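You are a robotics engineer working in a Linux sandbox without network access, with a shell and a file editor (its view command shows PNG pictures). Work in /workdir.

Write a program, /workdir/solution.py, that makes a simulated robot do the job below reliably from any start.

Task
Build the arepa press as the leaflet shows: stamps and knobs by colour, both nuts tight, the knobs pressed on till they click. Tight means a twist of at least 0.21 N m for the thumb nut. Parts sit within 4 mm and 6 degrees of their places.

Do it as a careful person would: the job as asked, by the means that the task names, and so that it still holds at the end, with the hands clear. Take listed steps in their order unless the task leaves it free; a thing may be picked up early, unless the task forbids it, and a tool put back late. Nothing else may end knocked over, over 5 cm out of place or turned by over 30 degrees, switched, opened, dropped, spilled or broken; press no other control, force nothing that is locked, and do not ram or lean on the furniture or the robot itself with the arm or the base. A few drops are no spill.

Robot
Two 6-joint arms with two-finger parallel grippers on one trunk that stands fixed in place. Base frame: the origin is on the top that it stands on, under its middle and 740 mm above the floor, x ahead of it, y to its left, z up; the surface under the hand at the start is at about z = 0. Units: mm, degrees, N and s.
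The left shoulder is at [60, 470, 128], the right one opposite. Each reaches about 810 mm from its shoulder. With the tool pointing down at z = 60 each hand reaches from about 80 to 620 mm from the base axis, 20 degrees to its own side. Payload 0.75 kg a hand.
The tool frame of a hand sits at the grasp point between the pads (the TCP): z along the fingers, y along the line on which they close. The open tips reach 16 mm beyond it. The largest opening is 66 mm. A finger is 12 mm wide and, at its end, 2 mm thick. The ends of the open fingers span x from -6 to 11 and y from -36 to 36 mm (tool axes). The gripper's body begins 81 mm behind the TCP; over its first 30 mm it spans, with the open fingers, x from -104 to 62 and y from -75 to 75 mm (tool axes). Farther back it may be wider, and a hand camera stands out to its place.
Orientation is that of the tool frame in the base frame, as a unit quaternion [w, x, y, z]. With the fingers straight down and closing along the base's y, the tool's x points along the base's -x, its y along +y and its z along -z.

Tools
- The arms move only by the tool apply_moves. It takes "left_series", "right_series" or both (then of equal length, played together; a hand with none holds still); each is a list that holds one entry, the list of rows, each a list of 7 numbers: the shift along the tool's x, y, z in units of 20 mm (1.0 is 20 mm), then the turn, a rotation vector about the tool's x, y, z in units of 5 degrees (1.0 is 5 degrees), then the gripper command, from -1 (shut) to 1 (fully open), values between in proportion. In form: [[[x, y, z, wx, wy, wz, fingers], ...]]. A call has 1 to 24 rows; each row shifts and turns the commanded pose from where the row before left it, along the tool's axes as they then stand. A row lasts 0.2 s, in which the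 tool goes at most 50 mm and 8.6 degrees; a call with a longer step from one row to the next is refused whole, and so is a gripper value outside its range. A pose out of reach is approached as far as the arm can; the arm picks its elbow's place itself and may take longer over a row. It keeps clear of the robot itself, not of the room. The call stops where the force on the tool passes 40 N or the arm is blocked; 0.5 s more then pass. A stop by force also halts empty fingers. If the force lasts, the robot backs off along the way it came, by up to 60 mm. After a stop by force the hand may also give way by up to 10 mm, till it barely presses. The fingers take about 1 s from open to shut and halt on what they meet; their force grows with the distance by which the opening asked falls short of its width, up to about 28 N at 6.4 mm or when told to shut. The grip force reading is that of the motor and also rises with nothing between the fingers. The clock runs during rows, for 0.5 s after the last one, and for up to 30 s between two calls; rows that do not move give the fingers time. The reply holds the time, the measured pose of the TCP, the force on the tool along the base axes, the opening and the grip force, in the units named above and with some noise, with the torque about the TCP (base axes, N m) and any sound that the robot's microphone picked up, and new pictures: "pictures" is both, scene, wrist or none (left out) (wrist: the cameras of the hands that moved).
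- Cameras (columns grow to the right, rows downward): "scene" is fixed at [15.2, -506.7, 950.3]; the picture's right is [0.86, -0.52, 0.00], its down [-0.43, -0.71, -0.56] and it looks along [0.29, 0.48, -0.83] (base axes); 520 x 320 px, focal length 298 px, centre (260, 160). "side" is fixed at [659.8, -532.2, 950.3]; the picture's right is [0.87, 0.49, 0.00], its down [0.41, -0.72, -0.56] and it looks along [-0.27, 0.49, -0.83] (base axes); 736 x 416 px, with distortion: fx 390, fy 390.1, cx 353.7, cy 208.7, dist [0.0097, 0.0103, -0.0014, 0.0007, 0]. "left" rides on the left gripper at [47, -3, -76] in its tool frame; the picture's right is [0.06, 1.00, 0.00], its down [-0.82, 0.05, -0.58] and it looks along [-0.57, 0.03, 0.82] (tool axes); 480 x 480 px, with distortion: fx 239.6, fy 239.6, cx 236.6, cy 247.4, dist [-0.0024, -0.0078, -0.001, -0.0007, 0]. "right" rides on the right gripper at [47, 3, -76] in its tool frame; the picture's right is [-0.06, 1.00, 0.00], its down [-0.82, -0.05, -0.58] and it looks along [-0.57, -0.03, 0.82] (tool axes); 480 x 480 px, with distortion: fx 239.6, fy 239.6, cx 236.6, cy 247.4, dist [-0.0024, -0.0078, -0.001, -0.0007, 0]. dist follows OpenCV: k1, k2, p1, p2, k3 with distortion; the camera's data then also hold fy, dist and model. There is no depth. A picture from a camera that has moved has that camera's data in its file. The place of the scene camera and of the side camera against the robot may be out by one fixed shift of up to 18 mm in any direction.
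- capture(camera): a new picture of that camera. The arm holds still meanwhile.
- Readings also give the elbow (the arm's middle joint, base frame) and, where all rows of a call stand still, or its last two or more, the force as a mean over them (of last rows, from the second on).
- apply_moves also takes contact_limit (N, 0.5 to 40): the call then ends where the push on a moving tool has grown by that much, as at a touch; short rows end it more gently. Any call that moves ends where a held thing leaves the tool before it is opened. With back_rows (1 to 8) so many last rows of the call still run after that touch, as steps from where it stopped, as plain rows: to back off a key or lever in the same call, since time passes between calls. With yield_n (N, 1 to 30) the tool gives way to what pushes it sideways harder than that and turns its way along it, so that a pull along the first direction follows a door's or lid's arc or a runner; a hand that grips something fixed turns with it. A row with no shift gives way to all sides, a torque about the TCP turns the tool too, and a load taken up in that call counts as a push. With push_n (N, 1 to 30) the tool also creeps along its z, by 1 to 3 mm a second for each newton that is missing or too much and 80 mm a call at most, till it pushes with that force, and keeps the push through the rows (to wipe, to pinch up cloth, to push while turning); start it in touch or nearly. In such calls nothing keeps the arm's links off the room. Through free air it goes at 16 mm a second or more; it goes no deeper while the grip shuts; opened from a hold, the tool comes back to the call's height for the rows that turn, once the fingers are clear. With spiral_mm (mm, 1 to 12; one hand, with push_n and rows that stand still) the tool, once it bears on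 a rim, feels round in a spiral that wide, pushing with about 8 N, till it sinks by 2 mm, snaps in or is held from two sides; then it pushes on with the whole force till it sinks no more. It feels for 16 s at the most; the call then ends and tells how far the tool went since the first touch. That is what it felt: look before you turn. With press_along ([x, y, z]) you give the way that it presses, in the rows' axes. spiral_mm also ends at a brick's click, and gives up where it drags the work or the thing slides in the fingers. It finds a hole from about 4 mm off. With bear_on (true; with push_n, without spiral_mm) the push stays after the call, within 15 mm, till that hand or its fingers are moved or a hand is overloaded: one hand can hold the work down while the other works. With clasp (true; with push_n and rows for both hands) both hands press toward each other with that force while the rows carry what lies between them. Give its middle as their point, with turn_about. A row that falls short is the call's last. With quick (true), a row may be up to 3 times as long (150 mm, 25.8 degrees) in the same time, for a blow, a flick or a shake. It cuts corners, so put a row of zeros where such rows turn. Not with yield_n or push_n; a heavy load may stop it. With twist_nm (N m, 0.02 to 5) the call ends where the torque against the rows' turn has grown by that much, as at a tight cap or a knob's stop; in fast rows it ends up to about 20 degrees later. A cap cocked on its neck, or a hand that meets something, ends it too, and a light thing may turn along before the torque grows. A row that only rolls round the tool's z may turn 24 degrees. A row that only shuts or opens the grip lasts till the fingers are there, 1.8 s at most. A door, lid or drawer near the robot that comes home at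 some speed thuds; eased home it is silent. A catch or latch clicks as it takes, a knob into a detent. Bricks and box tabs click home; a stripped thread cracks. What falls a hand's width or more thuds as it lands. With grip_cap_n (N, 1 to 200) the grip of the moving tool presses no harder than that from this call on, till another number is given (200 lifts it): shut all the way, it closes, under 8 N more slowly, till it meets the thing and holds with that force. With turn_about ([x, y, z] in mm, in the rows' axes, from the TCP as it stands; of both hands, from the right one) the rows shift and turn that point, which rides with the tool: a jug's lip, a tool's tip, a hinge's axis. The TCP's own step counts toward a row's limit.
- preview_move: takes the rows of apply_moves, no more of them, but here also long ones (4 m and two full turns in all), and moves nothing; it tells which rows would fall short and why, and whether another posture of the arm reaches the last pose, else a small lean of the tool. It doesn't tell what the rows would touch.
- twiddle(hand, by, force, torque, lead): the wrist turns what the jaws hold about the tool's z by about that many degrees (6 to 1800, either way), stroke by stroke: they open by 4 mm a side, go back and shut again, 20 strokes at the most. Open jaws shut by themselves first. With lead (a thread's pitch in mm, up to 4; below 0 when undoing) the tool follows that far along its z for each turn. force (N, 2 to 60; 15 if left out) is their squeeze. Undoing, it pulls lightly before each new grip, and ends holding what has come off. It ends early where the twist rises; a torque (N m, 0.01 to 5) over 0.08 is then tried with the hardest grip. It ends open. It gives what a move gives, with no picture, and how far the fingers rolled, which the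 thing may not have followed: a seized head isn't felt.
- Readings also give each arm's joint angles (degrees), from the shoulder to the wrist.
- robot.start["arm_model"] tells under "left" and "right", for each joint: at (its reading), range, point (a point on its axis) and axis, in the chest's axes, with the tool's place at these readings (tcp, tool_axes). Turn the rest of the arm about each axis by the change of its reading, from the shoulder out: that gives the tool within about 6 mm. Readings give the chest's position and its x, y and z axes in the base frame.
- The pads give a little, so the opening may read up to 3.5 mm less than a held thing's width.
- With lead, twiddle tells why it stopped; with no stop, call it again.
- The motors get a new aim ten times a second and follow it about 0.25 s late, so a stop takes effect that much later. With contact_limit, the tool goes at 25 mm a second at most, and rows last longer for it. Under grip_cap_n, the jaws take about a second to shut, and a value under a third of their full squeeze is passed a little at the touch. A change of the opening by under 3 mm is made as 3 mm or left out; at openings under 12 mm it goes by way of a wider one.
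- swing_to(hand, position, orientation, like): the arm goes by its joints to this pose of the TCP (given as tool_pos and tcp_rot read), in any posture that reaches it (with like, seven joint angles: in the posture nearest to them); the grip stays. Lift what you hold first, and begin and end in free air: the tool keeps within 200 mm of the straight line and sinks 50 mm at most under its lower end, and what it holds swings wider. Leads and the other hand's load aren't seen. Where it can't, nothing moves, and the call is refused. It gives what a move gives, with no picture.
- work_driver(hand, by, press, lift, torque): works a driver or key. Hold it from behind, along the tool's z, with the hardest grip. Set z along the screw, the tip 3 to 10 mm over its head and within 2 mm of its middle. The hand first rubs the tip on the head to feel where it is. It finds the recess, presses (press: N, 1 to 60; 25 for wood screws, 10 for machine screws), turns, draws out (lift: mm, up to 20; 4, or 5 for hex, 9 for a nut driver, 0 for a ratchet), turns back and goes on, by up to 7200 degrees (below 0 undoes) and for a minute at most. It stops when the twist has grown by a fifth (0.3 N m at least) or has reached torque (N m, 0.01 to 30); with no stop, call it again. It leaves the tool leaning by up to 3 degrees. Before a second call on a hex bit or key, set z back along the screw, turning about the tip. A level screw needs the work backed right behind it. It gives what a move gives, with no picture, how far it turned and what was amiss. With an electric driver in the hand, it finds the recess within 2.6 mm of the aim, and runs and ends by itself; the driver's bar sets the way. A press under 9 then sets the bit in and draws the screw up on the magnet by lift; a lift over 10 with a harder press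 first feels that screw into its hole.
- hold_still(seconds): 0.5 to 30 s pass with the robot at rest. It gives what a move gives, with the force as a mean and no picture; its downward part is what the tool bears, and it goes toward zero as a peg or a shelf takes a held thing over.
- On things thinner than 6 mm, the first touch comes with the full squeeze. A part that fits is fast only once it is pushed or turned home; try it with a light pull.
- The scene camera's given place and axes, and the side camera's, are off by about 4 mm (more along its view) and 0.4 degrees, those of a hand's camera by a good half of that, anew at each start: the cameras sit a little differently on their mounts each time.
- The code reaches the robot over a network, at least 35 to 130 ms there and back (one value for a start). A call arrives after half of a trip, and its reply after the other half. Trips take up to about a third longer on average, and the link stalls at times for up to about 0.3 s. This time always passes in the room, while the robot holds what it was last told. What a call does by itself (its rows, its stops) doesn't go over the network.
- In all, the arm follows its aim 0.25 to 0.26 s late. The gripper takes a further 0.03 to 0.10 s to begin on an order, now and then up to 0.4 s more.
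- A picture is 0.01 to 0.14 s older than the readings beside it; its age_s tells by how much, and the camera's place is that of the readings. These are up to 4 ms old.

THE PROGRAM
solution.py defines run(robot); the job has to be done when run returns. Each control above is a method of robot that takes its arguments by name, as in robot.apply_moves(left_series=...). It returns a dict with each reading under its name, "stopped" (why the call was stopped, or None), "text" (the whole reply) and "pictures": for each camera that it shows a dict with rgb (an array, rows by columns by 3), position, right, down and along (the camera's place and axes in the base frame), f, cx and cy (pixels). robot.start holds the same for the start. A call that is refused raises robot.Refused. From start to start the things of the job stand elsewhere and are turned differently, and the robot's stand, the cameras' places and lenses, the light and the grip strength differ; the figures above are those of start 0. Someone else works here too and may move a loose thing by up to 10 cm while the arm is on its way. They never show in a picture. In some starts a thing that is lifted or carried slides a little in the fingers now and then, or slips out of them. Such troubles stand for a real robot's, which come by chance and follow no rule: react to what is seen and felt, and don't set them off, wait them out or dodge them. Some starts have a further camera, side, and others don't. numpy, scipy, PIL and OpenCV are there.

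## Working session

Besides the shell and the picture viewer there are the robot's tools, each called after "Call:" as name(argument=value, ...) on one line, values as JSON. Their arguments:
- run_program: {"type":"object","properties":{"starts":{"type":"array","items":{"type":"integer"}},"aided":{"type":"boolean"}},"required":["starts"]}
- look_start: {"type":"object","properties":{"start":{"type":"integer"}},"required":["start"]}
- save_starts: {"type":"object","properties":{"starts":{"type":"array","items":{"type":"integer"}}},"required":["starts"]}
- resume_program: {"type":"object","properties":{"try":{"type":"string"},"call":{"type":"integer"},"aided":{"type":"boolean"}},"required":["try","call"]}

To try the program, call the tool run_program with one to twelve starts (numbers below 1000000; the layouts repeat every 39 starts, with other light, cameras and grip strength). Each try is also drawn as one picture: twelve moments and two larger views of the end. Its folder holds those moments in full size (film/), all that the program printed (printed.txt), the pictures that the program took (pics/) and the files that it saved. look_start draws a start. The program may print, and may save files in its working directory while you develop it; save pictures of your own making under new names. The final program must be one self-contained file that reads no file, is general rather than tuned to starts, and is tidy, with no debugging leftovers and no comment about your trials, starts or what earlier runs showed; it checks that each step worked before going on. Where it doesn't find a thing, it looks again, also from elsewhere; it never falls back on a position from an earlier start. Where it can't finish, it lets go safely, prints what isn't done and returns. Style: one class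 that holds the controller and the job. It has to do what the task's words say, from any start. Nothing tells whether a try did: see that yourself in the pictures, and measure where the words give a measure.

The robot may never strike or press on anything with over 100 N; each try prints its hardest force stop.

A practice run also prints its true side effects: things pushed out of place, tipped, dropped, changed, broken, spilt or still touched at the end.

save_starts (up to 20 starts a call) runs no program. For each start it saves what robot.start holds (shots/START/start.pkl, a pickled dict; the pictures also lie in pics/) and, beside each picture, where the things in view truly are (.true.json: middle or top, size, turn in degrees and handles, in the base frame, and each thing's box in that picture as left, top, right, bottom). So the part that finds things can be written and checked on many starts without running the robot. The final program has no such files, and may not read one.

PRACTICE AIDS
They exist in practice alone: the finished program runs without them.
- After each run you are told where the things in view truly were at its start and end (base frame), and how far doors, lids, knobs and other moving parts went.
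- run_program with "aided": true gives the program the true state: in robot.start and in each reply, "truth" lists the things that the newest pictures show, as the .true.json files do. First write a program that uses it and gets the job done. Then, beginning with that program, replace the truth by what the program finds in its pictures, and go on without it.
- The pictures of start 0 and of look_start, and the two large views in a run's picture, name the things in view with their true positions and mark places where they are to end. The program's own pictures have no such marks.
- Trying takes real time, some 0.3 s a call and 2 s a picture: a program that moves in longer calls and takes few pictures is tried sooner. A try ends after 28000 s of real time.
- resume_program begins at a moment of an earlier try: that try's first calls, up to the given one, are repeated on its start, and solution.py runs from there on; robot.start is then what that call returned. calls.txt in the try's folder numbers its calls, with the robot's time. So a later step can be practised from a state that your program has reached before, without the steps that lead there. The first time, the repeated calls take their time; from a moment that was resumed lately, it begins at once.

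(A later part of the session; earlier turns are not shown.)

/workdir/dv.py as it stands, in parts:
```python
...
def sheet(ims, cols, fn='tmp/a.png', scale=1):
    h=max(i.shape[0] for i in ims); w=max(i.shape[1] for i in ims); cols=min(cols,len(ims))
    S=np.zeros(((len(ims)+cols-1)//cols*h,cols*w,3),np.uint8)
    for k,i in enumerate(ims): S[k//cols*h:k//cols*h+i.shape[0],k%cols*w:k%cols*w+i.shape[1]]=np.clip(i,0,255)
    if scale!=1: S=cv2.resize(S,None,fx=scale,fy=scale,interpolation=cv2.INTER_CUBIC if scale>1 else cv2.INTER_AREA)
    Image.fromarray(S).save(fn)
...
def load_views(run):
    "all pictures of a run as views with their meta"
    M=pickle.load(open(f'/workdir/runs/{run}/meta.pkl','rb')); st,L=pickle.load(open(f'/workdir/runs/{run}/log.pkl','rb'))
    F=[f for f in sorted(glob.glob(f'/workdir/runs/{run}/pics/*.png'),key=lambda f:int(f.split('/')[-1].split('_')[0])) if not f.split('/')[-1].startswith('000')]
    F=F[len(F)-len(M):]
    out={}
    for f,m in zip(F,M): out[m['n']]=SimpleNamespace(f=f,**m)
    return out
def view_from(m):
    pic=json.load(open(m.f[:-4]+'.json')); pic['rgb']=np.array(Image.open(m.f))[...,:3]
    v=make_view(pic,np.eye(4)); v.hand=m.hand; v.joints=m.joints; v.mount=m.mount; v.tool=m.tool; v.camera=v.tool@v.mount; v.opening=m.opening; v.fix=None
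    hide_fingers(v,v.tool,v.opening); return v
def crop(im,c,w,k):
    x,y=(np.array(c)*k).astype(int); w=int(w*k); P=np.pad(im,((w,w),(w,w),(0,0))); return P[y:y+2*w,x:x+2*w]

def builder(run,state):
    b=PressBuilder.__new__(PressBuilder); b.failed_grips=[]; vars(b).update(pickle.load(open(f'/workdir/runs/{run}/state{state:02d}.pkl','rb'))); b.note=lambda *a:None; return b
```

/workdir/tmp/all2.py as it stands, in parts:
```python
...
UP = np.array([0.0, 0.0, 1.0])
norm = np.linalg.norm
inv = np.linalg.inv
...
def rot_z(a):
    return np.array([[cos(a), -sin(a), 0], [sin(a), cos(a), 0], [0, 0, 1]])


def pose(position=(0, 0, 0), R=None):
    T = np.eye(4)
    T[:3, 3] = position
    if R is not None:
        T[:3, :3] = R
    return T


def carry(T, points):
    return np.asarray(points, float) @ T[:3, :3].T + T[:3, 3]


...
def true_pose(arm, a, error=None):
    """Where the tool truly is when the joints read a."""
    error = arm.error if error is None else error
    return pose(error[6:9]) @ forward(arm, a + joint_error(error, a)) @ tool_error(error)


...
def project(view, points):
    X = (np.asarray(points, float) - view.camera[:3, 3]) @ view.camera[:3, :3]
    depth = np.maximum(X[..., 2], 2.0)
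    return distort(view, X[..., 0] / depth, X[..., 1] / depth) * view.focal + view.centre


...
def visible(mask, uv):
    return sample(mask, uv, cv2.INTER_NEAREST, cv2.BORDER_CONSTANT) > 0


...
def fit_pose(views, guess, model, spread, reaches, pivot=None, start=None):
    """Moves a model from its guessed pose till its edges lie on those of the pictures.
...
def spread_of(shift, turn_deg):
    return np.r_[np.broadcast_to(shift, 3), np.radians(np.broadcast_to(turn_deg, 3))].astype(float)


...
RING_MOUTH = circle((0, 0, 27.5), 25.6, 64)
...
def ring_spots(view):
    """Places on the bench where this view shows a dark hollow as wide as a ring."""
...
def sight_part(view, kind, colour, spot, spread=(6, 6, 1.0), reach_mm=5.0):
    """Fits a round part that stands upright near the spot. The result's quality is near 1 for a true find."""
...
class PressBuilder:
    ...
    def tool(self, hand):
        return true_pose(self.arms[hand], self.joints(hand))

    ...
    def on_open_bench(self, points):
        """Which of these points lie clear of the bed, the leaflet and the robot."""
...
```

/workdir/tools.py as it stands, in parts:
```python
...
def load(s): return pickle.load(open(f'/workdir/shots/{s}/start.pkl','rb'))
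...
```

```bash
cd /workdir && cat sm ln nt lg; ls runs | tail -14; grep -n "stroke\|TROUBLE\|BED MOVED" runs/023_start50/notes.txt | cut -c1-150 | head -70
```

```text
#!/bin/bash
# summary of a run: troubles, drops, searches per start
for d in /workdir/runs/$1_start*; do echo "${d##*start}: $(grep -E 'TROUBLE|thud|left the tool|passed its limit|blocked|out of reach|BED MOVED|ASIDE|leant|crack|Error' $d/notes.txt | sed 's/  */ /g; s/!! //; s/apply_moves //; s/stopped in row [0-9]* ([a-z]* hand): //; s/; the commanded.*//; s/, approached as far as the arm can: row [0-9]* (row [0-9]*//' | cut -c1-70 | head -${2:-8} | tr '\n' ';') insp $(grep -c inspect $d/notes.txt) spir $(grep -c ' spiral' $d/notes.txt) plans $(grep -c PLAN $d/notes.txt)"; done
#!/bin/bash
# ln RUN from to
awk -v a=$2 -v b=$3 '{n=($1=="!!")?$2:$1} n+0>=a && n+0<=b' /workdir/runs/$1/notes.txt | grep -v -e line_up ${4:+-e "$4"} | sed 's/  */ /g; s/apply_moves //; s/; the commanded pose is now the measured one//' | cut -c1-${W:-150}
#!/bin/bash
# nt RUN_start from_state to_state [extra grep -v patterns]
d=$1; a=$2; b=$3; shift 3
sed -n "/STATE $a t/,/STATE $b t/p" /workdir/runs/$d/notes.txt | grep -v -e line_up -e "before grip" "${@/#/-e}" | sed 's/  */ /g; s/apply_moves //; s/; the commanded pose is now the measured one//' | cut -c1-${W:-260}
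#!/usr/bin/env python
import pickle,sys,numpy as np
st,L=pickle.load(open(f'/workdir/runs/{sys.argv[1]}/log.pkl','rb')); off=int(sys.argv[4]) if len(sys.argv)>4 else 0
for n in range(int(sys.argv[2]),int(sys.argv[3])+1):
    k,a,o=L[n-1-off]; h='left' if 'left_series' in a else 'right'; R=np.array(a[h+'_series'][0]); s=R.sum(0)
    f=lambda v,d=0:' '.join(f'{x:.{d}f}' for x in v)
    print(n,h[0],len(R),'d',f(s[:3]*20),f(s[3:6]*5),'|p',f(o[h+'_tool_pos'],1),'|F',f(o[h+'_contact_force']),'|o',round(o[h+'_opening']),'|j',f(np.array(o[h+'_joint angles'])[[0,1,3,4,5,6]]),*[f'{x}={y}' for x,y in a.items() if 'series' not in x and x not in('pictures','press_along')],'STOP' if o['stopped'] else '')
022_start48
022_start49
023_start50
023_start51
023_start52
023_start53
023_start54
023_start55
023_start56
023_start76
023_start80
023_start81
023_start86
023_start88
265:   382 stroke miss [-0.3 -0.7 11.7]
268:   386 stroke lined [-0.6  0.4 -2.8]
269:   389 stroke 331.7 29.7 False
271:   392 stroke miss [-0.8  2.2 -8.8]
274:   396 stroke lined [-0.5 -0.4  1.3]
275:   399 stroke 331.24 28.0 False
277:   402 stroke miss [ 0.1  0.9 -5.2]
281:   407 stroke lined [-0.4 -0.8  0.6]
282:   410 stroke 330.88 29.7 False
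284:   413 stroke miss [-0.4  0.6 -5.1]
287:   417 stroke lined [-0.   0.9  0.1]
288:   420 stroke 330.8 28.3 False
290:   423 stroke miss [-0.2  0.9 -0.4]
291:   426 stroke 331.18 28.0 False
293:   429 stroke miss [ 0.1 -0.3  1.3]
294:   432 stroke 331.25 28.0 False
296:   435 TROUBLE the nut was lost from sight
302:   450 BED MOVED [5.9 1.2 4.1] -1.55
305:   456 stroke miss [-8.1  1.6  4.6]
310:   462 stroke lined [-0.5 -0.7  1. ]
315:   468 stroke 285.16 28.3 True
326:   486 BED MOVED [ 3.7 -2.6  1.6] -1.78
333:   496 stroke miss [ 2.2 -2.  15.7]
336:   500 stroke lined [-0.4  0.4 -0.2]
337:   503 stroke 330.94 29.7 False
339:   506 stroke miss [-1.3  0.4 -4.8]
342:   510 stroke lined [-0.7  0.6 -0.5]
343:   513 stroke 330.06 28.0 False
345:   516 stroke miss [-1.3 -0.3 -5. ]
348:   520 stroke lined [-0.9  0.5  0.5]
349:   523 stroke 330.92 28.0 False
351:   526 stroke miss [ 0.4  1.1 -2.6]
354:   530 stroke lined [-0.1  0.7  1.8]
355:   533 stroke 330.46 29.7 False
357:   536 stroke miss [-0.9  0.  -0.2]
358:   539 stroke 331.06 28.3 False
360:   542 stroke miss [-1.1 -0.3 -0.5]
361:   545 stroke 331.51 28.0 False
363:   548 stroke miss [-0.8 -0.  -0.4]
368:   554 stroke 232.12 28.0 True
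```

```bash
cd /workdir && ./lg 023_start50 378 436 | cut -c1-150; ./ln 023_start50 376 436 | head -60
```

```text
378 l 4 d -6 5 10 -1 17 -1 |p 453.2 73.3 128.7 |F -19 21 -7 |o 44 |j 46 50 31 -2 101 -1 
379 l 2 d 0 0 0 0 0 -0 |p 453.9 73.0 128.8 |F -3 3 2 |o 44 |j 46 50 29 -2 102 -1 
380 l 1 d 0 0 0 0 0 0 |p 454.0 73.0 128.8 |F -2 2 2 |o 44 |j 46 50 29 -2 102 -1 
381 l 9 d 0 0 0 0 0 -166 |p 455.0 72.6 128.0 |F 6 -7 5 |o 44 |j 46 51 28 -2 102 165 
382 l 1 d 0 0 0 0 0 0 |p 455.1 72.6 127.1 |F -3 3 1 |o 44 |j 46 51 28 -2 102 166 
383 l 2 d 1 0 -0 -0 -1 0 |p 454.4 73.0 129.0 |F -19 20 -6 |o 44 |j 46 52 26 -2 104 166 
384 l 8 d -3 -1 -0 0 3 -0 |p 455.0 71.5 132.1 |F 3 -6 6 |o 44 |j 46 47 34 -2 97 166 
385 l 9 d -2 -1 -0 0 -0 -0 |p 455.3 73.3 132.9 |F 2 -2 5 |o 44 |j 46 46 36 -2 97 166 
386 l 8 d 0 2 16 -1 -2 0 |p 454.9 73.9 112.6 |F -19 21 -6 |o 44 |j 46 49 35 -2 97 166 
387 l 2 d 0 0 0 0 0 0 |p 454.9 73.9 112.6 |F -2 2 3 |o 30 |j 46 49 35 -2 97 166 
388 l 20 d 0 0 1 0 0 166 |p 455.7 73.0 111.8 |F 17 -18 16 |o 30 |j 46 48 36 -2 96 0 twist_nm=0.25 
389 l 20 d 0 0 1 0 0 166 |p 454.8 73.8 111.4 |F -11 11 3 |o 30 |j 46 48 36 -2 96 -166 twist_nm=0.25 
390 l 2 d 0 0 0 0 0 0 |p 454.8 73.6 109.4 |F 12 -14 6 |o 44 |j 46 48 36 -2 96 -166 
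391 l 16 d 0 0 0 0 0 -332 |p 454.8 74.6 106.1 |F -11 11 -3 |o 44 |j 46 48 37 -2 96 166 
392 l 1 d 0 0 0 0 0 0 |p 454.8 74.7 106.1 |F -7 7 -2 |o 44 |j 46 48 37 -2 96 166 
393 l 3 d -0 3 -17 -1 -1 0 |p 454.1 73.6 126.6 |F -19 21 -7 |o 44 |j 46 51 28 -2 103 166 
394 l 8 d -2 -3 -0 1 3 0 |p 455.3 70.5 128.1 |F -9 9 -1 |o 44 |j 46 46 37 -2 95 166 
395 l 9 d -2 -2 -3 0 0 -0 |p 455.1 71.8 133.2 |F 1 -1 4 |o 44 |j 46 45 38 -2 95 166 
396 l 8 d -0 2 17 -1 -2 0 |p 455.0 72.4 116.0 |F -6 5 1 |o 44 |j 46 47 38 -2 94 166 
397 l 2 d 0 0 0 0 0 0 |p 455.4 73.2 116.1 |F -8 7 1 |o 28 |j 46 47 38 -2 94 166 
398 l 20 d 0 0 1 0 0 166 |p 455.0 74.1 115.2 |F -17 18 0 |o 28 |j 46 47 39 -2 94 1 twist_nm=0.25 
399 l 20 d 0 0 1 0 0 166 |p 455.3 73.4 114.4 |F 3 -5 11 |o 28 |j 46 47 39 -2 94 -166 twist_nm=0.25 
400 l 2 d 0 0 0 0 0 0 |p 455.9 73.7 111.4 |F -11 11 -2 |o 44 |j 46 47 39 -2 94 -166 
401 l 16 d 0 0 0 0 0 -332 |p 455.5 74.1 108.4 |F 0 -0 3 |o 44 |j 46 47 39 -2 94 166 
402 l 1 d 0 0 0 0 0 0 |p 455.5 74.1 108.4 |F 0 -0 2 |o 44 |j 46 47 39 -2 94 166 
403 l 3 d 0 1 -14 -1 -1 -0 |p 454.1 74.4 123.7 |F -20 22 -6 |o 44 |j 46 48 34 -2 98 166 
404 l 8 d -1 -1 -0 1 1 1 |p 455.0 71.2 129.5 |F 4 -5 6 |o 44 |j 46 47 36 -2 96 166 
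405 l 9 d -2 -1 -1 0 -0 0 |p 456.5 72.8 130.8 |F 3 -3 6 |o 44 |j 46 47 34 -3 97 166 
406 l 9 d -1 0 -0 -0 0 -0 |p 455.3 72.1 128.8 |F -7 7 0 |o 44 |j 46 47 35 -2 97 166 
407 l 7 d 0 2 13 -1 -1 0 |p 455.0 72.3 114.2 |F 5 -5 6 |o 44 |j 46 48 36 -2 96 166 
408 l 2 d 0 0 0 0 0 0 |p 455.4 73.2 112.6 |F 1 -0 4 |o 30 |j 46 49 35 -2 97 166 
409 l 20 d 0 0 1 0 0 165 |p 455.0 73.7 112.1 |F 6 -6 9 |o 30 |j 46 49 36 -2 97 0 twist_nm=0.25 
410 l 20 d 0 0 1 0 0 166 |p 455.3 73.3 111.3 |F 11 -11 14 |o 30 |j 46 48 36 -2 96 -165 twist_nm=0.25 
411 l 2 d 0 0 0 0 0 0 |p 455.5 73.0 111.1 |F 0 -1 4 |o 44 |j 46 48 36 -2 96 -166 
412 l 16 d 0 0 0 0 0 -332 |p 455.4 73.3 107.6 |F -15 16 -4 |o 44 |j 46 49 36 -2 96 166 
413 l 1 d 0 0 0 0 0 0 |p 455.4 73.4 107.6 |F -7 7 -1 |o 44 |j 46 49 36 -2 96 166 
414 l 3 d 1 2 -14 -1 -1 -1 |p 453.9 73.2 121.1 |F -20 21 -6 |o 44 |j 46 50 31 -2 101 167 
415 l 8 d -2 -2 -0 1 2 1 |p 455.1 70.3 125.3 |F -8 7 -1 |o 44 |j 46 47 36 -2 96 166 
416 l 9 d -2 -2 -4 0 -0 0 |p 455.5 73.4 127.1 |F -16 17 -6 |o 44 |j 46 47 36 -2 96 166 
417 l 7 d 0 2 13 -1 -1 0 |p 455.7 73.8 112.8 |F -20 20 -7 |o 44 |j 46 49 35 -2 97 166 
418 l 2 d 0 0 0 0 0 0 |p 455.8 72.7 112.8 |F 5 -8 5 |o 29 |j 46 49 35 -2 97 166 
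419 l 20 d 0 0 0 0 0 165 |p 454.4 74.1 112.1 |F 1 -1 8 |o 29 |j 46 49 35 -2 97 1 twist_nm=0.25 
420 l 20 d 0 0 0 0 0 166 |p 456.5 73.0 111.4 |F -9 7 0 |o 28 |j 46 49 35 -2 96 -165 twist_nm=0.25 
421 l 2 d 0 0 0 0 0 0 |p 456.6 73.1 111.4 |F 6 -6 5 |o 44 |j 46 49 35 -2 96 -166 
422 l 16 d 0 0 0 0 0 -332 |p 455.4 73.6 111.0 |F -10 9 -4 |o 44 |j 46 49 35 -2 97 166 
423 l 1 d 0 0 0 0 0 0 |p 455.3 73.9 111.1 |F -18 19 -6 |o 44 |j 46 49 35 -2 97 166 
424 l 2 d 0 0 0 0 0 0 |p 455.1 73.2 112.7 |F 2 -2 3 |o 28 |j 46 49 35 -2 97 166 
425 l 20 d 0 0 0 0 0 166 |p 455.0 74.0 112.0 |F -12 10 2 |o 28 |j 46 49 35 -2 97 1 twist_nm=0.25 
426 l 20 d 0 0 0 0 0 166 |p 455.7 73.0 111.2 |F 14 -15 15 |o 28 |j 46 49 35 -2 97 -165 twist_nm=0.25 
427 l 2 d 0 0 0 0 0 0 |p 455.8 73.0 109.1 |F 13 -14 5 |o 44 |j 46 49 36 -2 96 -165 
428 l 16 d 0 0 0 0 0 -332 |p 455.7 72.5 111.7 |F 6 -6 5 |o 44 |j 46 49 35 -2 97 166 
429 l 1 d 0 0 0 0 0 0 |p 455.7 72.5 111.7 |F 6 -7 5 |o 44 |j 46 49 35 -2 97 166 
430 l 2 d 0 0 0 0 0 0 |p 455.6 72.3 111.7 |F -7 8 -0 |o 30 |j 46 49 35 -2 97 166 
431 l 20 d 0 0 0 0 0 166 |p 453.4 75.3 110.7 |F -7 6 5 |o 28 |j 46 49 36 -2 97 1 twist_nm=0.25 
432 l 20 d 0 0 0 0 0 166 |p 457.5 72.1 110.4 |F 18 -20 12 |o 28 |j 46 49 35 -2 97 -165 twist_nm=0.25 
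433 l 2 d 0 0 0 0 0 0 |p 456.5 72.9 108.7 |F 8 -8 4 |o 44 |j 46 49 35 -2 97 -165 
434 l 16 d 0 0 0 0 0 -332 |p 431.5 54.9 104.2 |F -23 8 -3 |o 42 |j 48 49 36 -0 97 166 
435 l 1 d 0 0 0 0 0 0 |p 431.5 54.9 104.2 |F -24 8 -4 |o 42 |j 48 49 36 -0 97 166 
436 l 11 d 0 2 -27 0 -1 -0 |p 454.3 73.0 139.4 |F -19 18 -6 |o 44 |j 46 52 23 -2 106 167 
 380 nut 98 0.7 [-161.8 0.5 96. ]
 382 nut 100 0.84 [-162. -0.4 96.7]
 382 stroke miss [-0.3 -0.7 11.7]
 386 stroke lined [-0.6 0.4 -2.8]
 389 stroke 331.7 29.7 False
 392 nut 114 0.71 [-161.1 -0.3 96.1]
 392 stroke miss [-0.8 2.2 -8.8]
 396 stroke lined [-0.5 -0.4 1.3]
 399 stroke 331.24 28.0 False
 402 nut 112 0.78 [-161.5 -0.4 95. ]
 402 stroke miss [ 0.1 0.9 -5.2]
 407 stroke lined [-0.4 -0.8 0.6]
 410 stroke 330.88 29.7 False
 413 nut 111 0.74 [-161.3 -0.1 94. ]
 413 stroke miss [-0.4 0.6 -5.1]
 417 stroke lined [-0. 0.9 0.1]
 420 stroke 330.8 28.3 False
 423 nut 108 0.77 [-161.4 -0.4 92.8]
 423 stroke miss [-0.2 0.9 -0.4]
 426 stroke 331.18 28.0 False
 429 nut 106 0.8 [-161.3 -0.2 91.7]
 429 stroke miss [ 0.1 -0.3 1.3]
 432 stroke 331.25 28.0 False
 435 nut 24 0.12 [-165.7 0.4 90.7]
 435 TROUBLE the nut was lost from sight
```

```bash
cd /workdir && ./ln 022_start46 640 700 | head -60; ./lg 022_start46 650 664 | cut -c1-160
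```

```text
 641 close_in 22.0 1 [ 3. -1.5 2.5]
 642 close_in 0.0 0 [ 2. -1.3 0.4]
 643 gripped 36.5 31.9
 646 bed 45 1.0 [-0.4 -0.1 1.1 -0. 0. 0. ]
 648 bed 156 1.0 [ 0.3 0.5 0.3 -0.1 0.1 0. ]
 650 bed 44 1.0 [-0.6 0.2 0.8 0. 0.1 -0. ]
 650 hold 82 0.99 [-0.9 0.2 -0.9 -0. 0.4 0. ]
 650 est [ 1.9 1.3 179.5] true [ 0.2 0.1 180. ] tilt 0 
 652 lined [ -0. -0. 132.3]
 653 sunk [ -0.9 0.6 115.7] [-11.4, 19.3, -4.2]
 !! 655 stopped in row 2 (left hand): the force on the tool changed by as much as was asked; the commanded pose now lies on the row's line, as far alo
 655 pressed 140.19 [-4.0, 6.9, -1.4]
 !! 657 stopped in row 2 (left hand): the force on the tool changed by as much as was asked; the commanded pose now lies on the row's line, as far alo
 657 pressed 138.11 [-1.0, 2.4, 2.2]
 !! 659 stopped in row 2 (left hand): the force on the tool changed by as much as was asked; the commanded pose now lies on the row's line, as far alo
 659 pressed 135.85 [-2.1, 3.4, 1.9]
 !! 661 stopped in row 2 (left hand): the force on the tool changed by as much as was asked; the commanded pose now lies on the row's line, as far alo
 661 pressed 134.4 [-6.2, 10.7, 1.3]
 661 TROUBLE the knob would not click
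 663 hold 71 0.69 [-2.2 -1.4 -7.3 0.6 5.2 -0.2]
 667 PLAN knob green 36.0 [524.1 34. -2.3] 0 left 35 7.5 True
 669 refind [0.3 1.2 2.3] 41 0.07
 677 inspect knob green [523.3 46.2 18. ] 3 168 0.99 [523.4 45.7 0. ] 0.0
 677 PLAN knob green 36.0 [523.4 45.7 0. ] 0 left 35 7.1 True
 679 refind [ 0.8 -0.7 -1.7] 42 0.93
650 l 1 d 0 0 0 0 0 0 |p 408.6 -66.5 189.9 |F -5 7 -1 |o 36 |j 58 37 49 -5 60 -0 
651 l 8 d 22 -4 24 0 -1 0 |p 404.2 -66.0 157.2 |F 2 -6 6 |o 36 |j 58 35 58 -5 51 1 
652 l 9 d 0 1 -0 0 0 0 |p 406.2 -65.4 157.7 |F -5 9 -1 |o 36 |j 58 36 57 -5 53 -0 
653 l 8 d 8 -1 13 -0 1 0 |p 407.3 -65.2 141.1 |F -11 19 -4 |o 36 |j 58 38 57 -5 53 -0 
654 l 8 d 0 0 0 0 0 0 |p 409.3 -69.7 139.8 |F 4 -6 21 |o 36 |j 58 37 59 -5 48 0 push_n=18 
655 l 8 d 4 -1 7 0 0 0 |p 409.5 -69.5 140.3 |F -4 7 -1 |o 36 |j 58 37 59 -5 48 -0 contact_limit=0.5 STOP
656 l 8 d 0 0 0 0 0 0 |p 409.8 -73.0 138.3 |F -3 4 25 |o 35 |j 58 36 63 -5 43 0 push_n=25 
657 l 8 d 5 -1 6 0 0 0 |p 410.0 -72.9 138.3 |F -1 2 2 |o 35 |j 58 36 63 -5 42 0 contact_limit=0.5 STOP
658 l 8 d 0 0 0 0 0 0 |p 410.4 -76.8 136.5 |F -5 9 27 |o 34 |j 58 35 67 -6 36 2 push_n=30 
659 l 8 d 5 -1 6 0 0 0 |p 410.6 -76.5 136.3 |F -2 3 2 |o 34 |j 58 34 67 -6 36 2 contact_limit=0.5 STOP
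660 l 8 d 0 0 0 0 0 0 |p 410.4 -79.8 135.3 |F -9 13 22 |o 33 |j 59 34 70 -8 30 4 push_n=30 
661 l 8 d 5 -1 6 0 0 0 |p 410.7 -79.4 135.1 |F -6 11 1 |o 33 |j 59 34 70 -8 30 4 contact_limit=0.5 STOP
662 l 20 d 117 119 68 24 11 24 |p 515.6 38.5 37.4 |F 5 -4 5 |o 33 |j 36 49 55 28 58 -67 
663 l 1 d 0 0 0 0 0 0 |p 515.7 38.5 37.4 |F 5 -3 5 |o 33 |j 36 49 55 28 58 -67 
664 l 7 d 16 -2 30 -0 -5 1 |p 517.4 31.9 10.7 |F 12 -8 10 |o 33 |j 35 51 59 37 52 -75 
```

```bash
cd /workdir && grep -n "TROUBLE\|BED MOVED\|PLAN nut\|inspect" runs/023_start56/notes.txt | cut -c1-120 | head -20; grep "PLAN\|inspect\|TROUBLE" runs/023_start52/notes.txt | sed 's/  */ /g' | cut -c1-120 | head -40
```

```text
257:   358 PLAN nut None -162.0 [ 545.2 -164.7    0. ] 0 right 8 8.5 False
266:   377 PLAN nut None -162.0 [266.1  -4.4   0. ] 0 left 15 4.0 True
308:   446 TROUBLE the nut was lost from sight
314:   462 BED MOVED [ 9.5 -6.2  0.1] -2.7
319:   514 inspect nut None [ 103.7 -378.    18. ] 0
320:   523 inspect nut None [528.3  21.8  18. ] 3
321:   558 inspect nut None [524.4 -30.9  18. ] 3
322:   558 PLAN nut None -162.0 [ 545.  -231.8    0. ] 0 right 22 10.1 True
376:   609 TROUBLE the nut would not go in
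379:   615 PLAN nut None -162.0 [ 543.4 -228.8   -0.1] 0 right 22 10.1 True
391:   631 TROUBLE the place is out of reach
393:   637 PLAN nut None -162.0 [ 543.1 -228.2    1.9] 0 right 22 10.1 True
395:   648 inspect nut None [ 537.  -228.7   18. ] 3 153 0.87 [ 526.4 -231.5   15.3] 90.0
396:   648 PLAN nut None -162.0 [ 526.4 -231.5   15.3] 90 right 95 13.1 False
404:   665 PLAN nut None -162.0 [231.8 -82.8  15.3] 90 right -40 12.5 False
411:   681 PLAN nut None -162.0 [113.  -74.7   0. ] 0 left 22 8.0 True
417:   703 inspect nut None [114.7 -76.3  18. ] 3 203 0.94 [112.4 -75.7   0. ] 0.0
418:   703 PLAN nut None -162.0 [112.4 -75.7   0. ] 0 left 22 8.1 True
471:   757 TROUBLE the nut would not go in
 59 PLAN ring None -108.0 [616.3 315. 0. ] 0 left 8 3.4 True
 83 PLAN ring None -36.0 [215.9 242.7 0. ] 0 left 15 1.1 True
 103 PLAN ring None 36.0 [ 213.1 -361.8 0. ] 0 right 0 5.5 True
 111 inspect ring None [ 135.8 -418.7 42. ] 0
 120 inspect ring None [ 252. -179.1 42. ] 3 67 0.55 [ 259.9 -146.9 28. ] 90.0
 120 PLAN ring None 36.0 [ 259.9 -146.9 28. ] 90 right 85 13.3 False
 126 inspect ring None [ 51.3 -28.6 42. ] 1
 133 inspect ring None [ 270.7 -150.9 42. ] 3
 141 inspect ring None [394.5 104.8 42. ] 3
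 154 PLAN ring None 36.0 [ 213.1 -360.6 0. ] 0 right 0 4.9 True
 160 inspect ring None [ 136.6 -418.3 42. ] 0
 169 inspect ring None [ 253.7 -180.7 42. ] 3
 177 inspect ring None [ 421.6 -217.8 42. ] 3
 186 inspect ring None [ 380.6 -202.9 42. ] 3
 189 PLAN ring None 36.0 [ 213.7 -360.7 0. ] 0 right 0 4.5 True
 195 inspect ring None [ 135.7 -419.2 42. ] 0
 204 inspect ring None [ 253.3 -180.6 42. ] 3 68 0.56 [ 259.2 -147.9 28. ] 90.0
 204 PLAN ring None 36.0 [ 259.2 -147.9 28. ] 90 right 85 13.3 False
 212 inspect ring None [ 47.2 -27.1 42. ] 1
 219 inspect ring None [ 270.6 -150.6 42. ] 3
 227 inspect ring None [394.1 105.6 42. ] 3
 240 PLAN ring None 36.0 [ 212.9 -360.7 0. ] 0 right 0 5.1 True
 246 inspect ring None [ 136.8 -418.3 42. ] 0
 255 inspect ring None [ 251.4 -180.7 42. ] 3
 263 inspect ring None [ 422.3 -218. 42. ] 3
 272 inspect ring None [ 379.1 -203.3 42. ] 3
 275 PLAN ring None 36.0 [ 214.6 -359.8 0. ] 0 right 0 3.5 True
 296 PLAN ring None 108.0 [ 294.6 -457.4 0. ] 0 right 0 1.2 True
 319 PLAN stamp yellow -108.0 [ 389.2 -293.5 0. ] 0 right 0 4.5 False
 334 PLAN stamp yellow -108.0 [142.1 -4.6 0. ] 0 left 8 0.4 True
 358 PLAN stamp red -36.0 [269.4 412.6 0. ] 0 left 22 5.0 True
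 378 PLAN stamp green 36.0 [ 479.9 -411.9 0. ] 0 right 8 0.3 True
 403 PLAN stamp blue 108.0 [568.3 225.6 0. ] 0 left 15 5.0 False
 419 PLAN stamp blue 108.0 [143.3 -7.8 0. ] 0 right 0 0.0 True
 449 PLAN sleeve None -162.0 [555.8 -56.2 0. ] 0 right 29 7.9 False
 464 PLAN sleeve None -162.0 [196.8 7.8 0. ] 0 left 8 0.3 True
 486 PLAN sleeve None 162.0 [ 494. -302.6 0. ] 0 right 0 0.2 True
 506 PLAN bridge None 0.0 [ 229.6 -132.9 6.5] 4 right 15 1.9 True
 528 PLAN nut None -162.0 [572.2 60.6 0. ] 0 left 29 3.7 True
 542 inspect nut None [555.3 112. 18. ] 3 204 0.97 [559. 108.9 0. ] 0.0
```

```bash
cd /workdir && ./ln 023_start52 103 112; ./ln 023_start52 154 159;  ./ln 023_start52 189 194; ./ln 023_start52 240 245; ./ln 023_start52 275 284; cat h8.py; python h8.py 023 52:105,107,156,158,277,279
```

```text
 103 bed 150 0.95 [-0.1 0.2 0.2 0.1 -0. 0.1]
 103 home 115 0.74 [-1.6 -0.2 -0.5] 4.57
 103 est [-1. 0.7 28.5] true [-0.3 0.5 29. ] tilt 0 
 103 STATE 2 t 207.0 real 215
 103 PLAN ring None 36.0 [ 213.1 -361.8 0. ] 0 right 0 5.5 True
 107 refind [0.3 1.3 0.6] 64 0.66
 109 refind [ 0.1 -0.9 -0.8] 64 0.48
 111 inspect ring None [ 135.8 -418.7 42. ] 0
 154 PLAN ring None 36.0 [ 213.1 -360.6 0. ] 0 right 0 4.9 True
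 156 refind [0.1 0.2 0.5] 64 0.75
 158 refind [ 0.5 -1.3 -1.1] 64 0.48
 189 PLAN ring None 36.0 [ 213.7 -360.7 0. ] 0 right 0 4.5 True
 191 refind [-0.4 0.5 0.6] 64 0.75
 193 refind [ 0. -1.4 -0.6] 64 0.52
 240 PLAN ring None 36.0 [ 212.9 -360.7 0. ] 0 right 0 5.1 True
 242 refind [0.1 0.4 0.8] 64 0.75
 244 refind [ 0.6 -1.2 -1.2] 64 0.47
 275 PLAN ring None 36.0 [ 214.6 -359.8 0. ] 0 right 0 3.5 True
 277 refind [-1.4 -0.5 0.4] 64 0.72
 279 refind [ 1.1 -1.3 -1.7] 64 0.7
 280 close_in 22.0 0 [-1.2 0.7 -0.1]
 281 close_in 0.0 0 [-1.2 0.2 0.2]
 282 gripped 54.5 30.1
"pictures run:n ... (top part)"
from dv import *
ims=[]
for arg in sys.argv[2:]:
    s,ns=arg.split(':'); M=load_views(f'{sys.argv[1]}_start{s}')
    for n in ns.split(','):
        m=M[min(M,key=lambda k:abs(k-int(n)))]; im=np.array(Image.open(m.f))[:360,60:420,:3].copy(); cv2.putText(im,f'{s}:{m.n}',(3,15),0,.5,(255,0,255)); ims.append(im)
sheet(ims,4 if len(ims)!=6 else 3)
```

View /workdir/tmp/a.png

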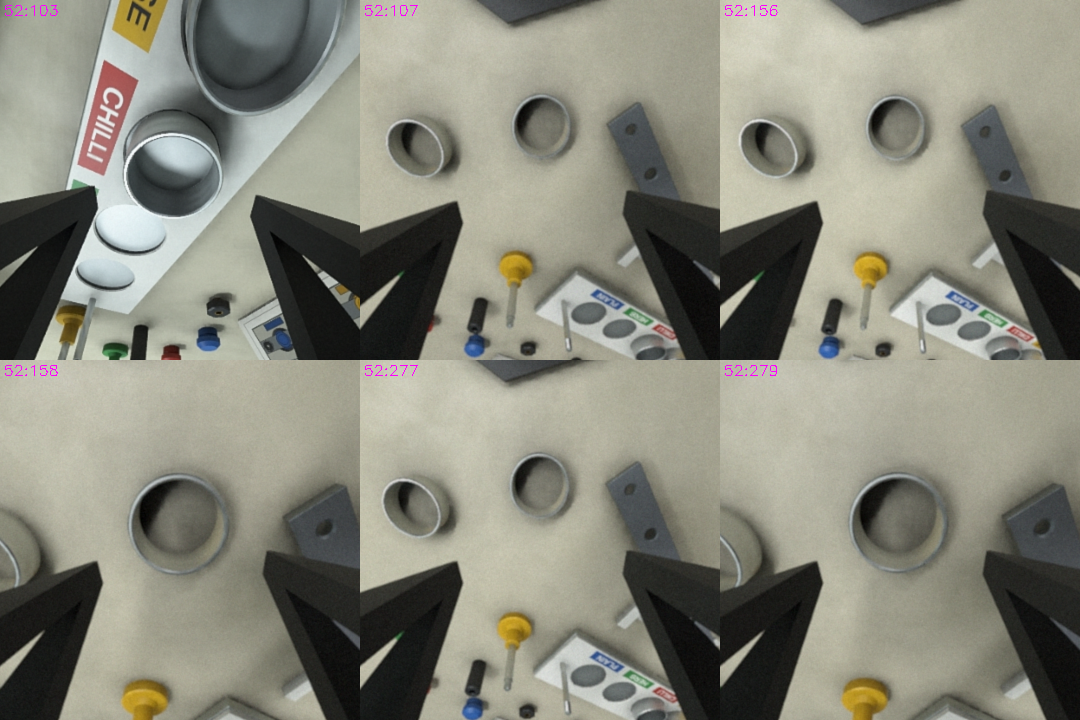

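```bash
cd /workdir && cat dv.py mock.py
```

```text
"offline helpers"
import pickle, sys, time, glob
from PIL import Image
import os; _F=f'/workdir/tmp/all{os.getpid()%4}.py'; _S=''.join(open(f).read() for f in sorted(glob.glob('/workdir/src/[a-f]_*.py'))); open(_F,'w').write(_S); exec(compile(_S,_F,'exec'))
np.set_printoptions(suppress=True,precision=2,linewidth=200)
def sheet(ims, cols, fn='tmp/a.png', scale=1):
    h=max(i.shape[0] for i in ims); w=max(i.shape[1] for i in ims); cols=min(cols,len(ims))
    S=np.zeros(((len(ims)+cols-1)//cols*h,cols*w,3),np.uint8)
    for k,i in enumerate(ims): S[k//cols*h:k//cols*h+i.shape[0],k%cols*w:k%cols*w+i.shape[1]]=np.clip(i,0,255)
    if scale!=1: S=cv2.resize(S,None,fx=scale,fy=scale,interpolation=cv2.INTER_CUBIC if scale>1 else cv2.INTER_AREA)
    Image.fromarray(S).save(fn)
def draw(view,T,edges,k=1,im=None,col=(255,0,255),mask=None):
    if im is None: im=cv2.resize(np.clip(view.rgb,0,255).astype(np.uint8),None,fx=k,fy=k,interpolation=cv2.INTER_CUBIC)
    for look,p,uv,n in edges_in_view(view,T,edges):
        for u in ((uv+.5)*k-.5): cv2.circle(im,(int(round(u[0])),int(round(u[1]))),0 if k<2 else 1,col,-1)
    return im
def mount_shift(st,h):
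    v=make_view(st['pictures'][h],read_pose(st,h)); v.camera=v.mount
    f=fit_pose([v],np.eye(4),lambda *_:finger_edges(st[h+'_opening']),spread_of(2.5,.01),(14,9,6,4,2),v.mount[:3,3])
    return inv(f.pose),f.support
def view_of(S,o,h):
    v=make_view(o['pictures'][h],read_pose(o,h)); v.mount=S.shift[h]@v.mount; v.hand=h; v.joints=read_joints(S.arms[h],o,h)
    v.tool=true_pose(S.arms[h],v.joints); v.camera=v.tool@v.mount; v.opening=o[h+'_opening']; hide_fingers(v,v.tool,v.opening); v.fix=None; return v
def setup(st,L,verbose=False):
    S=SimpleNamespace(arms={h:make_arm(st['arm_model'][h],np.array([0,0,128.])) for h in('left','right')},shift={},st=st,L=L)
    for h in S.arms:
        S.shift[h],sup=mount_shift(st,h)
        if verbose: print('mount',S.shift[h][:3,3],round(sup,2),end=' ')
    S.V=V=[view_of(S,o,h) for h,T,tag,o in L if tag=='survey']
    for v in V:
        find_bed(v)
    n0=sum(v.fix is not None for v in V)
    for it in range(2):
        S.bed=calibrate(S.arms,[v.fix for v in V if v.fix])
        for v in V: v.tool=true_pose(S.arms[v.hand],v.joints); v.camera=v.tool@v.mount
        if it==0:
            for v in V: v.fix=None; fit_bed(v,S.bed,spread_of(3,.6),7)
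    if verbose: print(n0,' '.join(f'{v.bed_fit.count}:{v.bed_fit.support*100:.0f}' for v in V))
    return S
def truth_in(S):
    "true things in my frame"
    tr=S.st['truth'][0]; B=pose(tr['centre'],rot_z(radians(tr['yaw'])))@pose((0,2,-52)); D=S.bed@inv(B)
    return [(t['name'],carry(D,t['centre']),t) for t in S.st['truth']]
def top(v,T,z,w,k,img=None):
    X,Y=np.meshgrid(np.arange(-w,w,1/k),np.arange(w,-w,-1/k)); return sample(v.rgb if img is None else img,project(v,carry(T,np.stack([X,Y,z+0*X],-1))),cv2.INTER_CUBIC)
def survey_of(s):
    st,L=pickle.load(open(f'runs/007_start{s}/log.pkl','rb')); return setup(st,L)
import json
def load_views(run):
    "all pictures of a run as views with their meta"
    M=pickle.load(open(f'/workdir/runs/{run}/meta.pkl','rb')); st,L=pickle.load(open(f'/workdir/runs/{run}/log.pkl','rb'))
    F=[f for f in sorted(glob.glob(f'/workdir/runs/{run}/pics/*.png'),key=lambda f:int(f.split('/')[-1].split('_')[0])) if not f.split('/')[-1].startswith('000')]
    F=F[len(F)-len(M):]
    out={}
    for f,m in zip(F,M): out[m['n']]=SimpleNamespace(f=f,**m)
    return out
def view_from(m):
    pic=json.load(open(m.f[:-4]+'.json')); pic['rgb']=np.array(Image.open(m.f))[...,:3]
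    v=make_view(pic,np.eye(4)); v.hand=m.hand; v.joints=m.joints; v.mount=m.mount; v.tool=m.tool; v.camera=v.tool@v.mount; v.opening=m.opening; v.fix=None
    hide_fingers(v,v.tool,v.opening); return v
def crop(im,c,w,k):
    x,y=(np.array(c)*k).astype(int); w=int(w*k); P=np.pad(im,((w,w),(w,w),(0,0))); return P[y:y+2*w,x:x+2*w]

def builder(run,state):
    b=PressBuilder.__new__(PressBuilder); b.failed_grips=[]; vars(b).update(pickle.load(open(f'/workdir/runs/{run}/state{state:02d}.pkl','rb'))); b.note=lambda *a:None; return b
from dv import *
import traceback,os,copy
class Fake:
    class Refused(Exception): pass
    def __init__(s,st):
        s.start=st; s.arms={h:make_arm(st['arm_model'][h],np.array([0,0,128.])) for h in HANDS}; s.C={h:read_pose(st,h) for h in HANDS}; s.o={k:v for k,v in st.items() if k!='pictures'}; s.t=0; s.n=0; s.width=0; s.trace=[]
    def apply_moves(s,**a):
        for h in HANDS:
            if h+'_series' in a:
                rows=a[h+'_series'][0]; assert 1<=len(rows)<=24
                for r in rows:
                    assert norm(r[:3])*20<=50 and (norm(r[3:6])*5<=8.6 or norm(r[:5])<1e-9 and abs(r[5])*5<=24) and -1<=r[6]<=1,r
                    s.C[h]=s.C[h]@pose(np.array(r[:3])*20,rot(np.radians(np.array(r[3:6])*5))); s.t+=.2
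                    j=inverse(s.arms[h],s.C[h]); assert j is not None,'out of reach'
                    s.check(h,j)
                s.t+=.5; s.n+=1; arm=s.arms[h]; j=j-s.b.lag[h]; T=forward(arm,j)
                J=np.zeros(7); J[JOINTS]=np.degrees(j*arm.sign+arm.zero); q=Rotation.from_matrix(T[:3,:3]).as_quat()
                s.o={**s.o,h+'_joint angles':J,h+'_tool_pos':T[:3,3],h+'_tcp_rot':q[[3,0,1,2]],h+'_opening':max((r[6]+1)*33,s.width-1 if r[6]<-.9 else 0),'stopped':None,'text':'now the measured one' if 'push_n' in a else '','heard':'snap','time_s':s.t}
        return s.o
    def twiddle(s,**a): s.t+=30; return {**s.o,'stopped':'tight'}
    def check(s,h,j):
        b=s.b; T=true_pose(b.arms[h],j-b.lag[h]); P=carry(T,hand_points(s.o[h+'_opening'] if not b.held else HANDLING[b.held.kind].width))
        g=clearance(b.room(b.now),P).min()
        if g<b.least[0]: b.least=(round(g),s.n,[f.name for f in traceback.extract_stack()[-7:-3]],P[clearance(b.room(b.now),P).argmin()].round(),int(clearance(b.room(b.now),P).argmin())-2*len(FINGER))
        if b.held and carry(T@b.held.in_hand,(0,0,0))[2]>150:
            g=clearance(b.room(b.now),carry(T@b.held.in_hand,part_points(b.held.kind))).min()
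            if g<b.least[0]: b.least=(round(g),s.n,'load')
class Mock(PressBuilder):
    def note(s,*a):
        if a[0]=='PLAN': print(f'{a[1][:3]}{a[6][0]}{a[7]}:{a[8]}{"" if a[9] else "R"}',end=' ')
        if a[0]=='TROUBLE': print(a,end=' ')
    def show(s,*a): pass
    def see(s,h): s.play(h,[np.zeros(6)]); return SimpleNamespace(tool=s.tool(h))
    def refind(s,p,v): s.now=p; s.robot.width=HANDLING[p.kind].width; return True
    def local_bed(s,v): return s.bed
    def measure_hold(s,p,v): pass
    def measure_fitted(s,p,v): return SimpleNamespace(pose=p.pose,support=1,count=50)
    def screw_on(s,h,n): return True
def world(n):
    f=f'tmp/world{n}.pkl'
    if not os.path.exists(f):
        S=survey_of(n); r=Fake(S.st); b=Mock(r); b.arms=S.arms; b.bed=S.bed; b.leaflet=find_leaflet(S.V,b.bed); b.take_stock(S.V,KIT); C=find_clutter(S.V); C=C[clearance(make_room(None,None,[p for p in b.parts if p.kind!='bridge']),C)>30]; pickle.dump(({k:v for k,v in S.st.items() if k!='pictures'},S.arms,b.bed,b.leaflet,b.parts,C),open(f,'wb'))
    st,arms,bed,leaflet,parts,clutter=pickle.load(open(f,'rb')); r=Fake(st); b=r.b=Mock(r); b.arms,b.bed,b.leaflet,b.parts,b.clutter=arms,bed,leaflet,parts,clutter; b.now=None; b.least=(99,); [setattr(p,'aim',None) for p in parts]
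    return r,b
if __name__=='__main__':
  for n in map(int,sys.argv[1:]):
    r,b=world(n); t0=time.time(); print(f'\n{n} ({len(b.parts)}):',end=' ')
    b.park('left'); b.park('right')
    for step in STEPS:
        b.least=(99,)
        try: assert b.do_step(STEPS.index(step))
        except Exception as e: print('FAIL',step,repr(e),traceback.format_exc().split('\n')[-8:-2] if not isinstance(e,RuntimeError) else ''); break
        if b.least[0]<6: print('gap',b.least,end=' ')
    print('| calls',r.n,'sim',round(r.t),'cpu',round(time.time()-t0))
```

```bash
cd /workdir && cat > r1.py <<'E'
from dv import *
import os
rows=[];false=[]
for d in sorted(glob.glob('runs/02[23]_start*')):
    run=d[5:]
    if not os.path.exists(d+'/meta.pkl') or not os.path.exists(d+'/state00.pkl'): continue
    try: M=load_views(run)
    except Exception as e: print(run,e); continue
    b=builder(run,0)
    for n,m in M.items():
        if m.step>3 or m.tag not in('tour','look_at','take') or not m.truth: continue
        v=view_from(m)
        if m.step<0: v.given_mount=v.mount; 
        if m.step<0:
            if m.tag=='tour': v.mount=b.camera_shift[m.hand]@v.mount
            v.tool=true_pose(b.arms[m.hand],m.joints); v.camera=v.tool@v.mount
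        B=[t for t in m.truth if 'bed' in t['name']]
        st=pickle.load(open(d+'/log.pkl','rb'))[0] if n==min(M) else st
        B=[t for t in st['truth'] if 'bed' in t['name']][0]; D=b.bed@inv(pose(B['centre'],rot_z(radians(B['yaw'])))@pose((0,2,-52)))
        R=[carry(D,t['centre'])*(1,1,0) for t in m.truth if 'ring' in t['name'] and t['centre'][2]<20]
        spots=[s for s in ring_spots(v) if b.on_open_bench(s)]
        def q(spot):
            f=sight_part(v,'ring',None,spot); g=fit_pose([v],pose(spot),ring_edges,spread_of((6,6,1.0),.2),(2.5,2,1.5),start=f.pose)
            return f,g
        for r in R:
            dist=norm(r-v.camera[:3,3])
            if dist>480 or visible(v.free,project(v,RING_MOUTH[0]+r)).mean()<.9: continue
            f,g=q(r+(1.5,-1.5,0)); rows.append((run,n,m.tag,dist,any(norm(s-r)<12 for s in spots),f.quality,g.support,norm((f.pose[:3,3]-r)[:2]),norm((g.pose[:3,3]-r)[:2])))
        for s in spots:
            if all(norm(s-r)>15 for r in R):
                f,g=q(s); false.append((run,n,s,f.quality,g.support*min(1,.3+f.share),min([norm(s-r) for r in R],default=999)))
pickle.dump((rows,false),open('tmp/r1.pkl','wb'))
for tag in('tour','look_at','take'):
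    A=np.array([r[3:] for r in rows if r[2]==tag],float); print(tag,len(A),'spot',A[:,1].mean())
    for k in range(2,6): print('  ',np.percentile(A[:,k],[0,2,5,25,50,75,95,100]))
F=np.array([f[3:] for f in false]); print(len(F)); print(np.percentile(F[:,:2],[50,90,97,100],axis=0).T)
for f in sorted(false,key=lambda f:-f[4])[:10]: print(f)
E
time python r1.py
```

```text
tour 257 spot 1.0
   [0.62 0.85 0.91 1.   1.   1.   1.   1.  ]
   [0.48 0.56 0.59 0.7  0.77 0.84 0.91 0.95]
   [0.09 0.17 0.3  0.68 1.36 2.3  3.31 4.2 ]
   [0.15 0.22 0.33 0.81 1.4  2.26 3.4  4.85]
look_at 181 spot 1.0
   [0.66 0.7  0.75 0.94 1.   1.   1.   1.  ]
   [0.49 0.56 0.6  0.72 0.78 0.84 0.89 0.95]
   [0.11 0.22 0.31 0.77 1.34 1.78 2.88 4.39]
   [0.08 0.16 0.32 0.82 1.31 1.73 3.39 4.74]
take 104 spot 0.9711538461538461
   [0.47 0.55 0.66 0.83 0.91 0.95 1.   1.  ]
   [0.56 0.62 0.66 0.75 0.8  0.86 0.92 0.98]
   [0.19 0.31 0.54 0.93 1.4  2.06 3.01 4.18]
   [0.13 0.34 0.38 1.12 1.66 2.23 3.26 6.17]
14965
[[0.33 0.55 0.66 0.97]
 [0.25 0.42 0.49 0.72]]
('023_start54', 23, array([796.93, 141.69,   0.  ]), np.float64(0.5008928571428571), np.float64(0.7236486486486488), np.float64(537.6899418952038))
('022_start47', 1102, array([ 535.83, -129.55,    0.  ]), np.float64(0.53125), np.float64(0.6949152542372882), np.float64(451.8260777074))
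('022_start47', 1116, array([ 540.85, -152.78,    0.  ]), np.float64(0.515625), np.float64(0.6864406779661016), np.float64(429.6244180688693))
('023_start88', 87, array([519.93, -69.08,   0.  ]), np.float64(0.453125), np.float64(0.680672268907563), np.float64(236.57933816048848))
('023_start52', 87, array([340.44, -43.85,   0.  ]), np.float64(0.53125), np.float64(0.6694915254237288), np.float64(312.9879948407496))
('022_start37', 108, array([ 529.17, -132.54,    0.  ]), np.float64(0.625), np.float64(0.6638655462184874), np.float64(295.27609080204064))
('022_start43', 44, array([ 359.75, -136.16,    0.  ]), np.float64(0.5625), np.float64(0.6564885496183206), np.float64(138.01634683286974))
('022_start47', 671, array([ 541.97, -236.35,    0.  ]), np.float64(0.5172413793103449), np.float64(0.6454545454545455), np.float64(347.63673899332974))
('022_start46', 111, array([329.99,  48.44,   0.  ]), np.float64(0.484375), np.float64(0.6386554621848739), np.float64(336.4305090744723))
('022_start47', 752, array([792.14, 164.59,   0.  ]), np.float64(0.640625), np.float64(0.6386554621848739), np.float64(807.7334130097131))
real	3m35.785s
user	3m15.085s
sys	0m9.161s
```

```bash
cd /workdir && cat > r2.py <<'E'
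from dv import *
rows,false=pickle.load(open('tmp/r1.pkl','rb'))
print(sorted([(round(max(r[5],r[6]),2),round(r[5],2),r[0][-2:],r[2]) for r in rows])[:10])
F=sorted(false,key=lambda f:-f[3])[:24]; ims=[]
for run,n,s,a,b,d in F:
    m=load_views(run)[n]; v=view_from(m)
    if m.step<0:
        B=builder(run,0); v.tool=true_pose(B.arms[m.hand],m.joints); v.camera=v.tool@v.mount
    im=crop(np.clip(v.rgb,0,255).astype(np.uint8),np.clip(project(v,s+UP*27),0,479),60,1).copy(); im=cv2.resize(im,(160,160)); cv2.putText(im,f'{run[-2:]}:{n} {a:.2f} {b:.2f}',(2,12),0,.4,(255,0,255)); cv2.putText(im,f'{s[0]:.0f} {s[1]:.0f}',(2,152),0,.4,(255,0,255)); ims.append(im)
sheet(ims,8)
E
python r2.py
```

```text
[(np.float64(0.62), np.float64(0.62), '56', 'tour'), (np.float64(0.66), np.float64(0.66), '56', 'take'), (np.float64(0.66), np.float64(0.66), '81', 'tour'), (np.float64(0.68), np.float64(0.66), '56', 'look_at'), (np.float64(0.69), np.float64(0.69), '52', 'look_at'), (np.float64(0.7), np.float64(0.7), '52', 'look_at'), (np.float64(0.73), np.float64(0.73), '52', 'look_at'), (np.float64(0.75), np.float64(0.72), '52', 'take'), (np.float64(0.75), np.float64(0.75), '53', 'take'), (np.float64(0.75), np.float64(0.75), '86', 'take')]
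```

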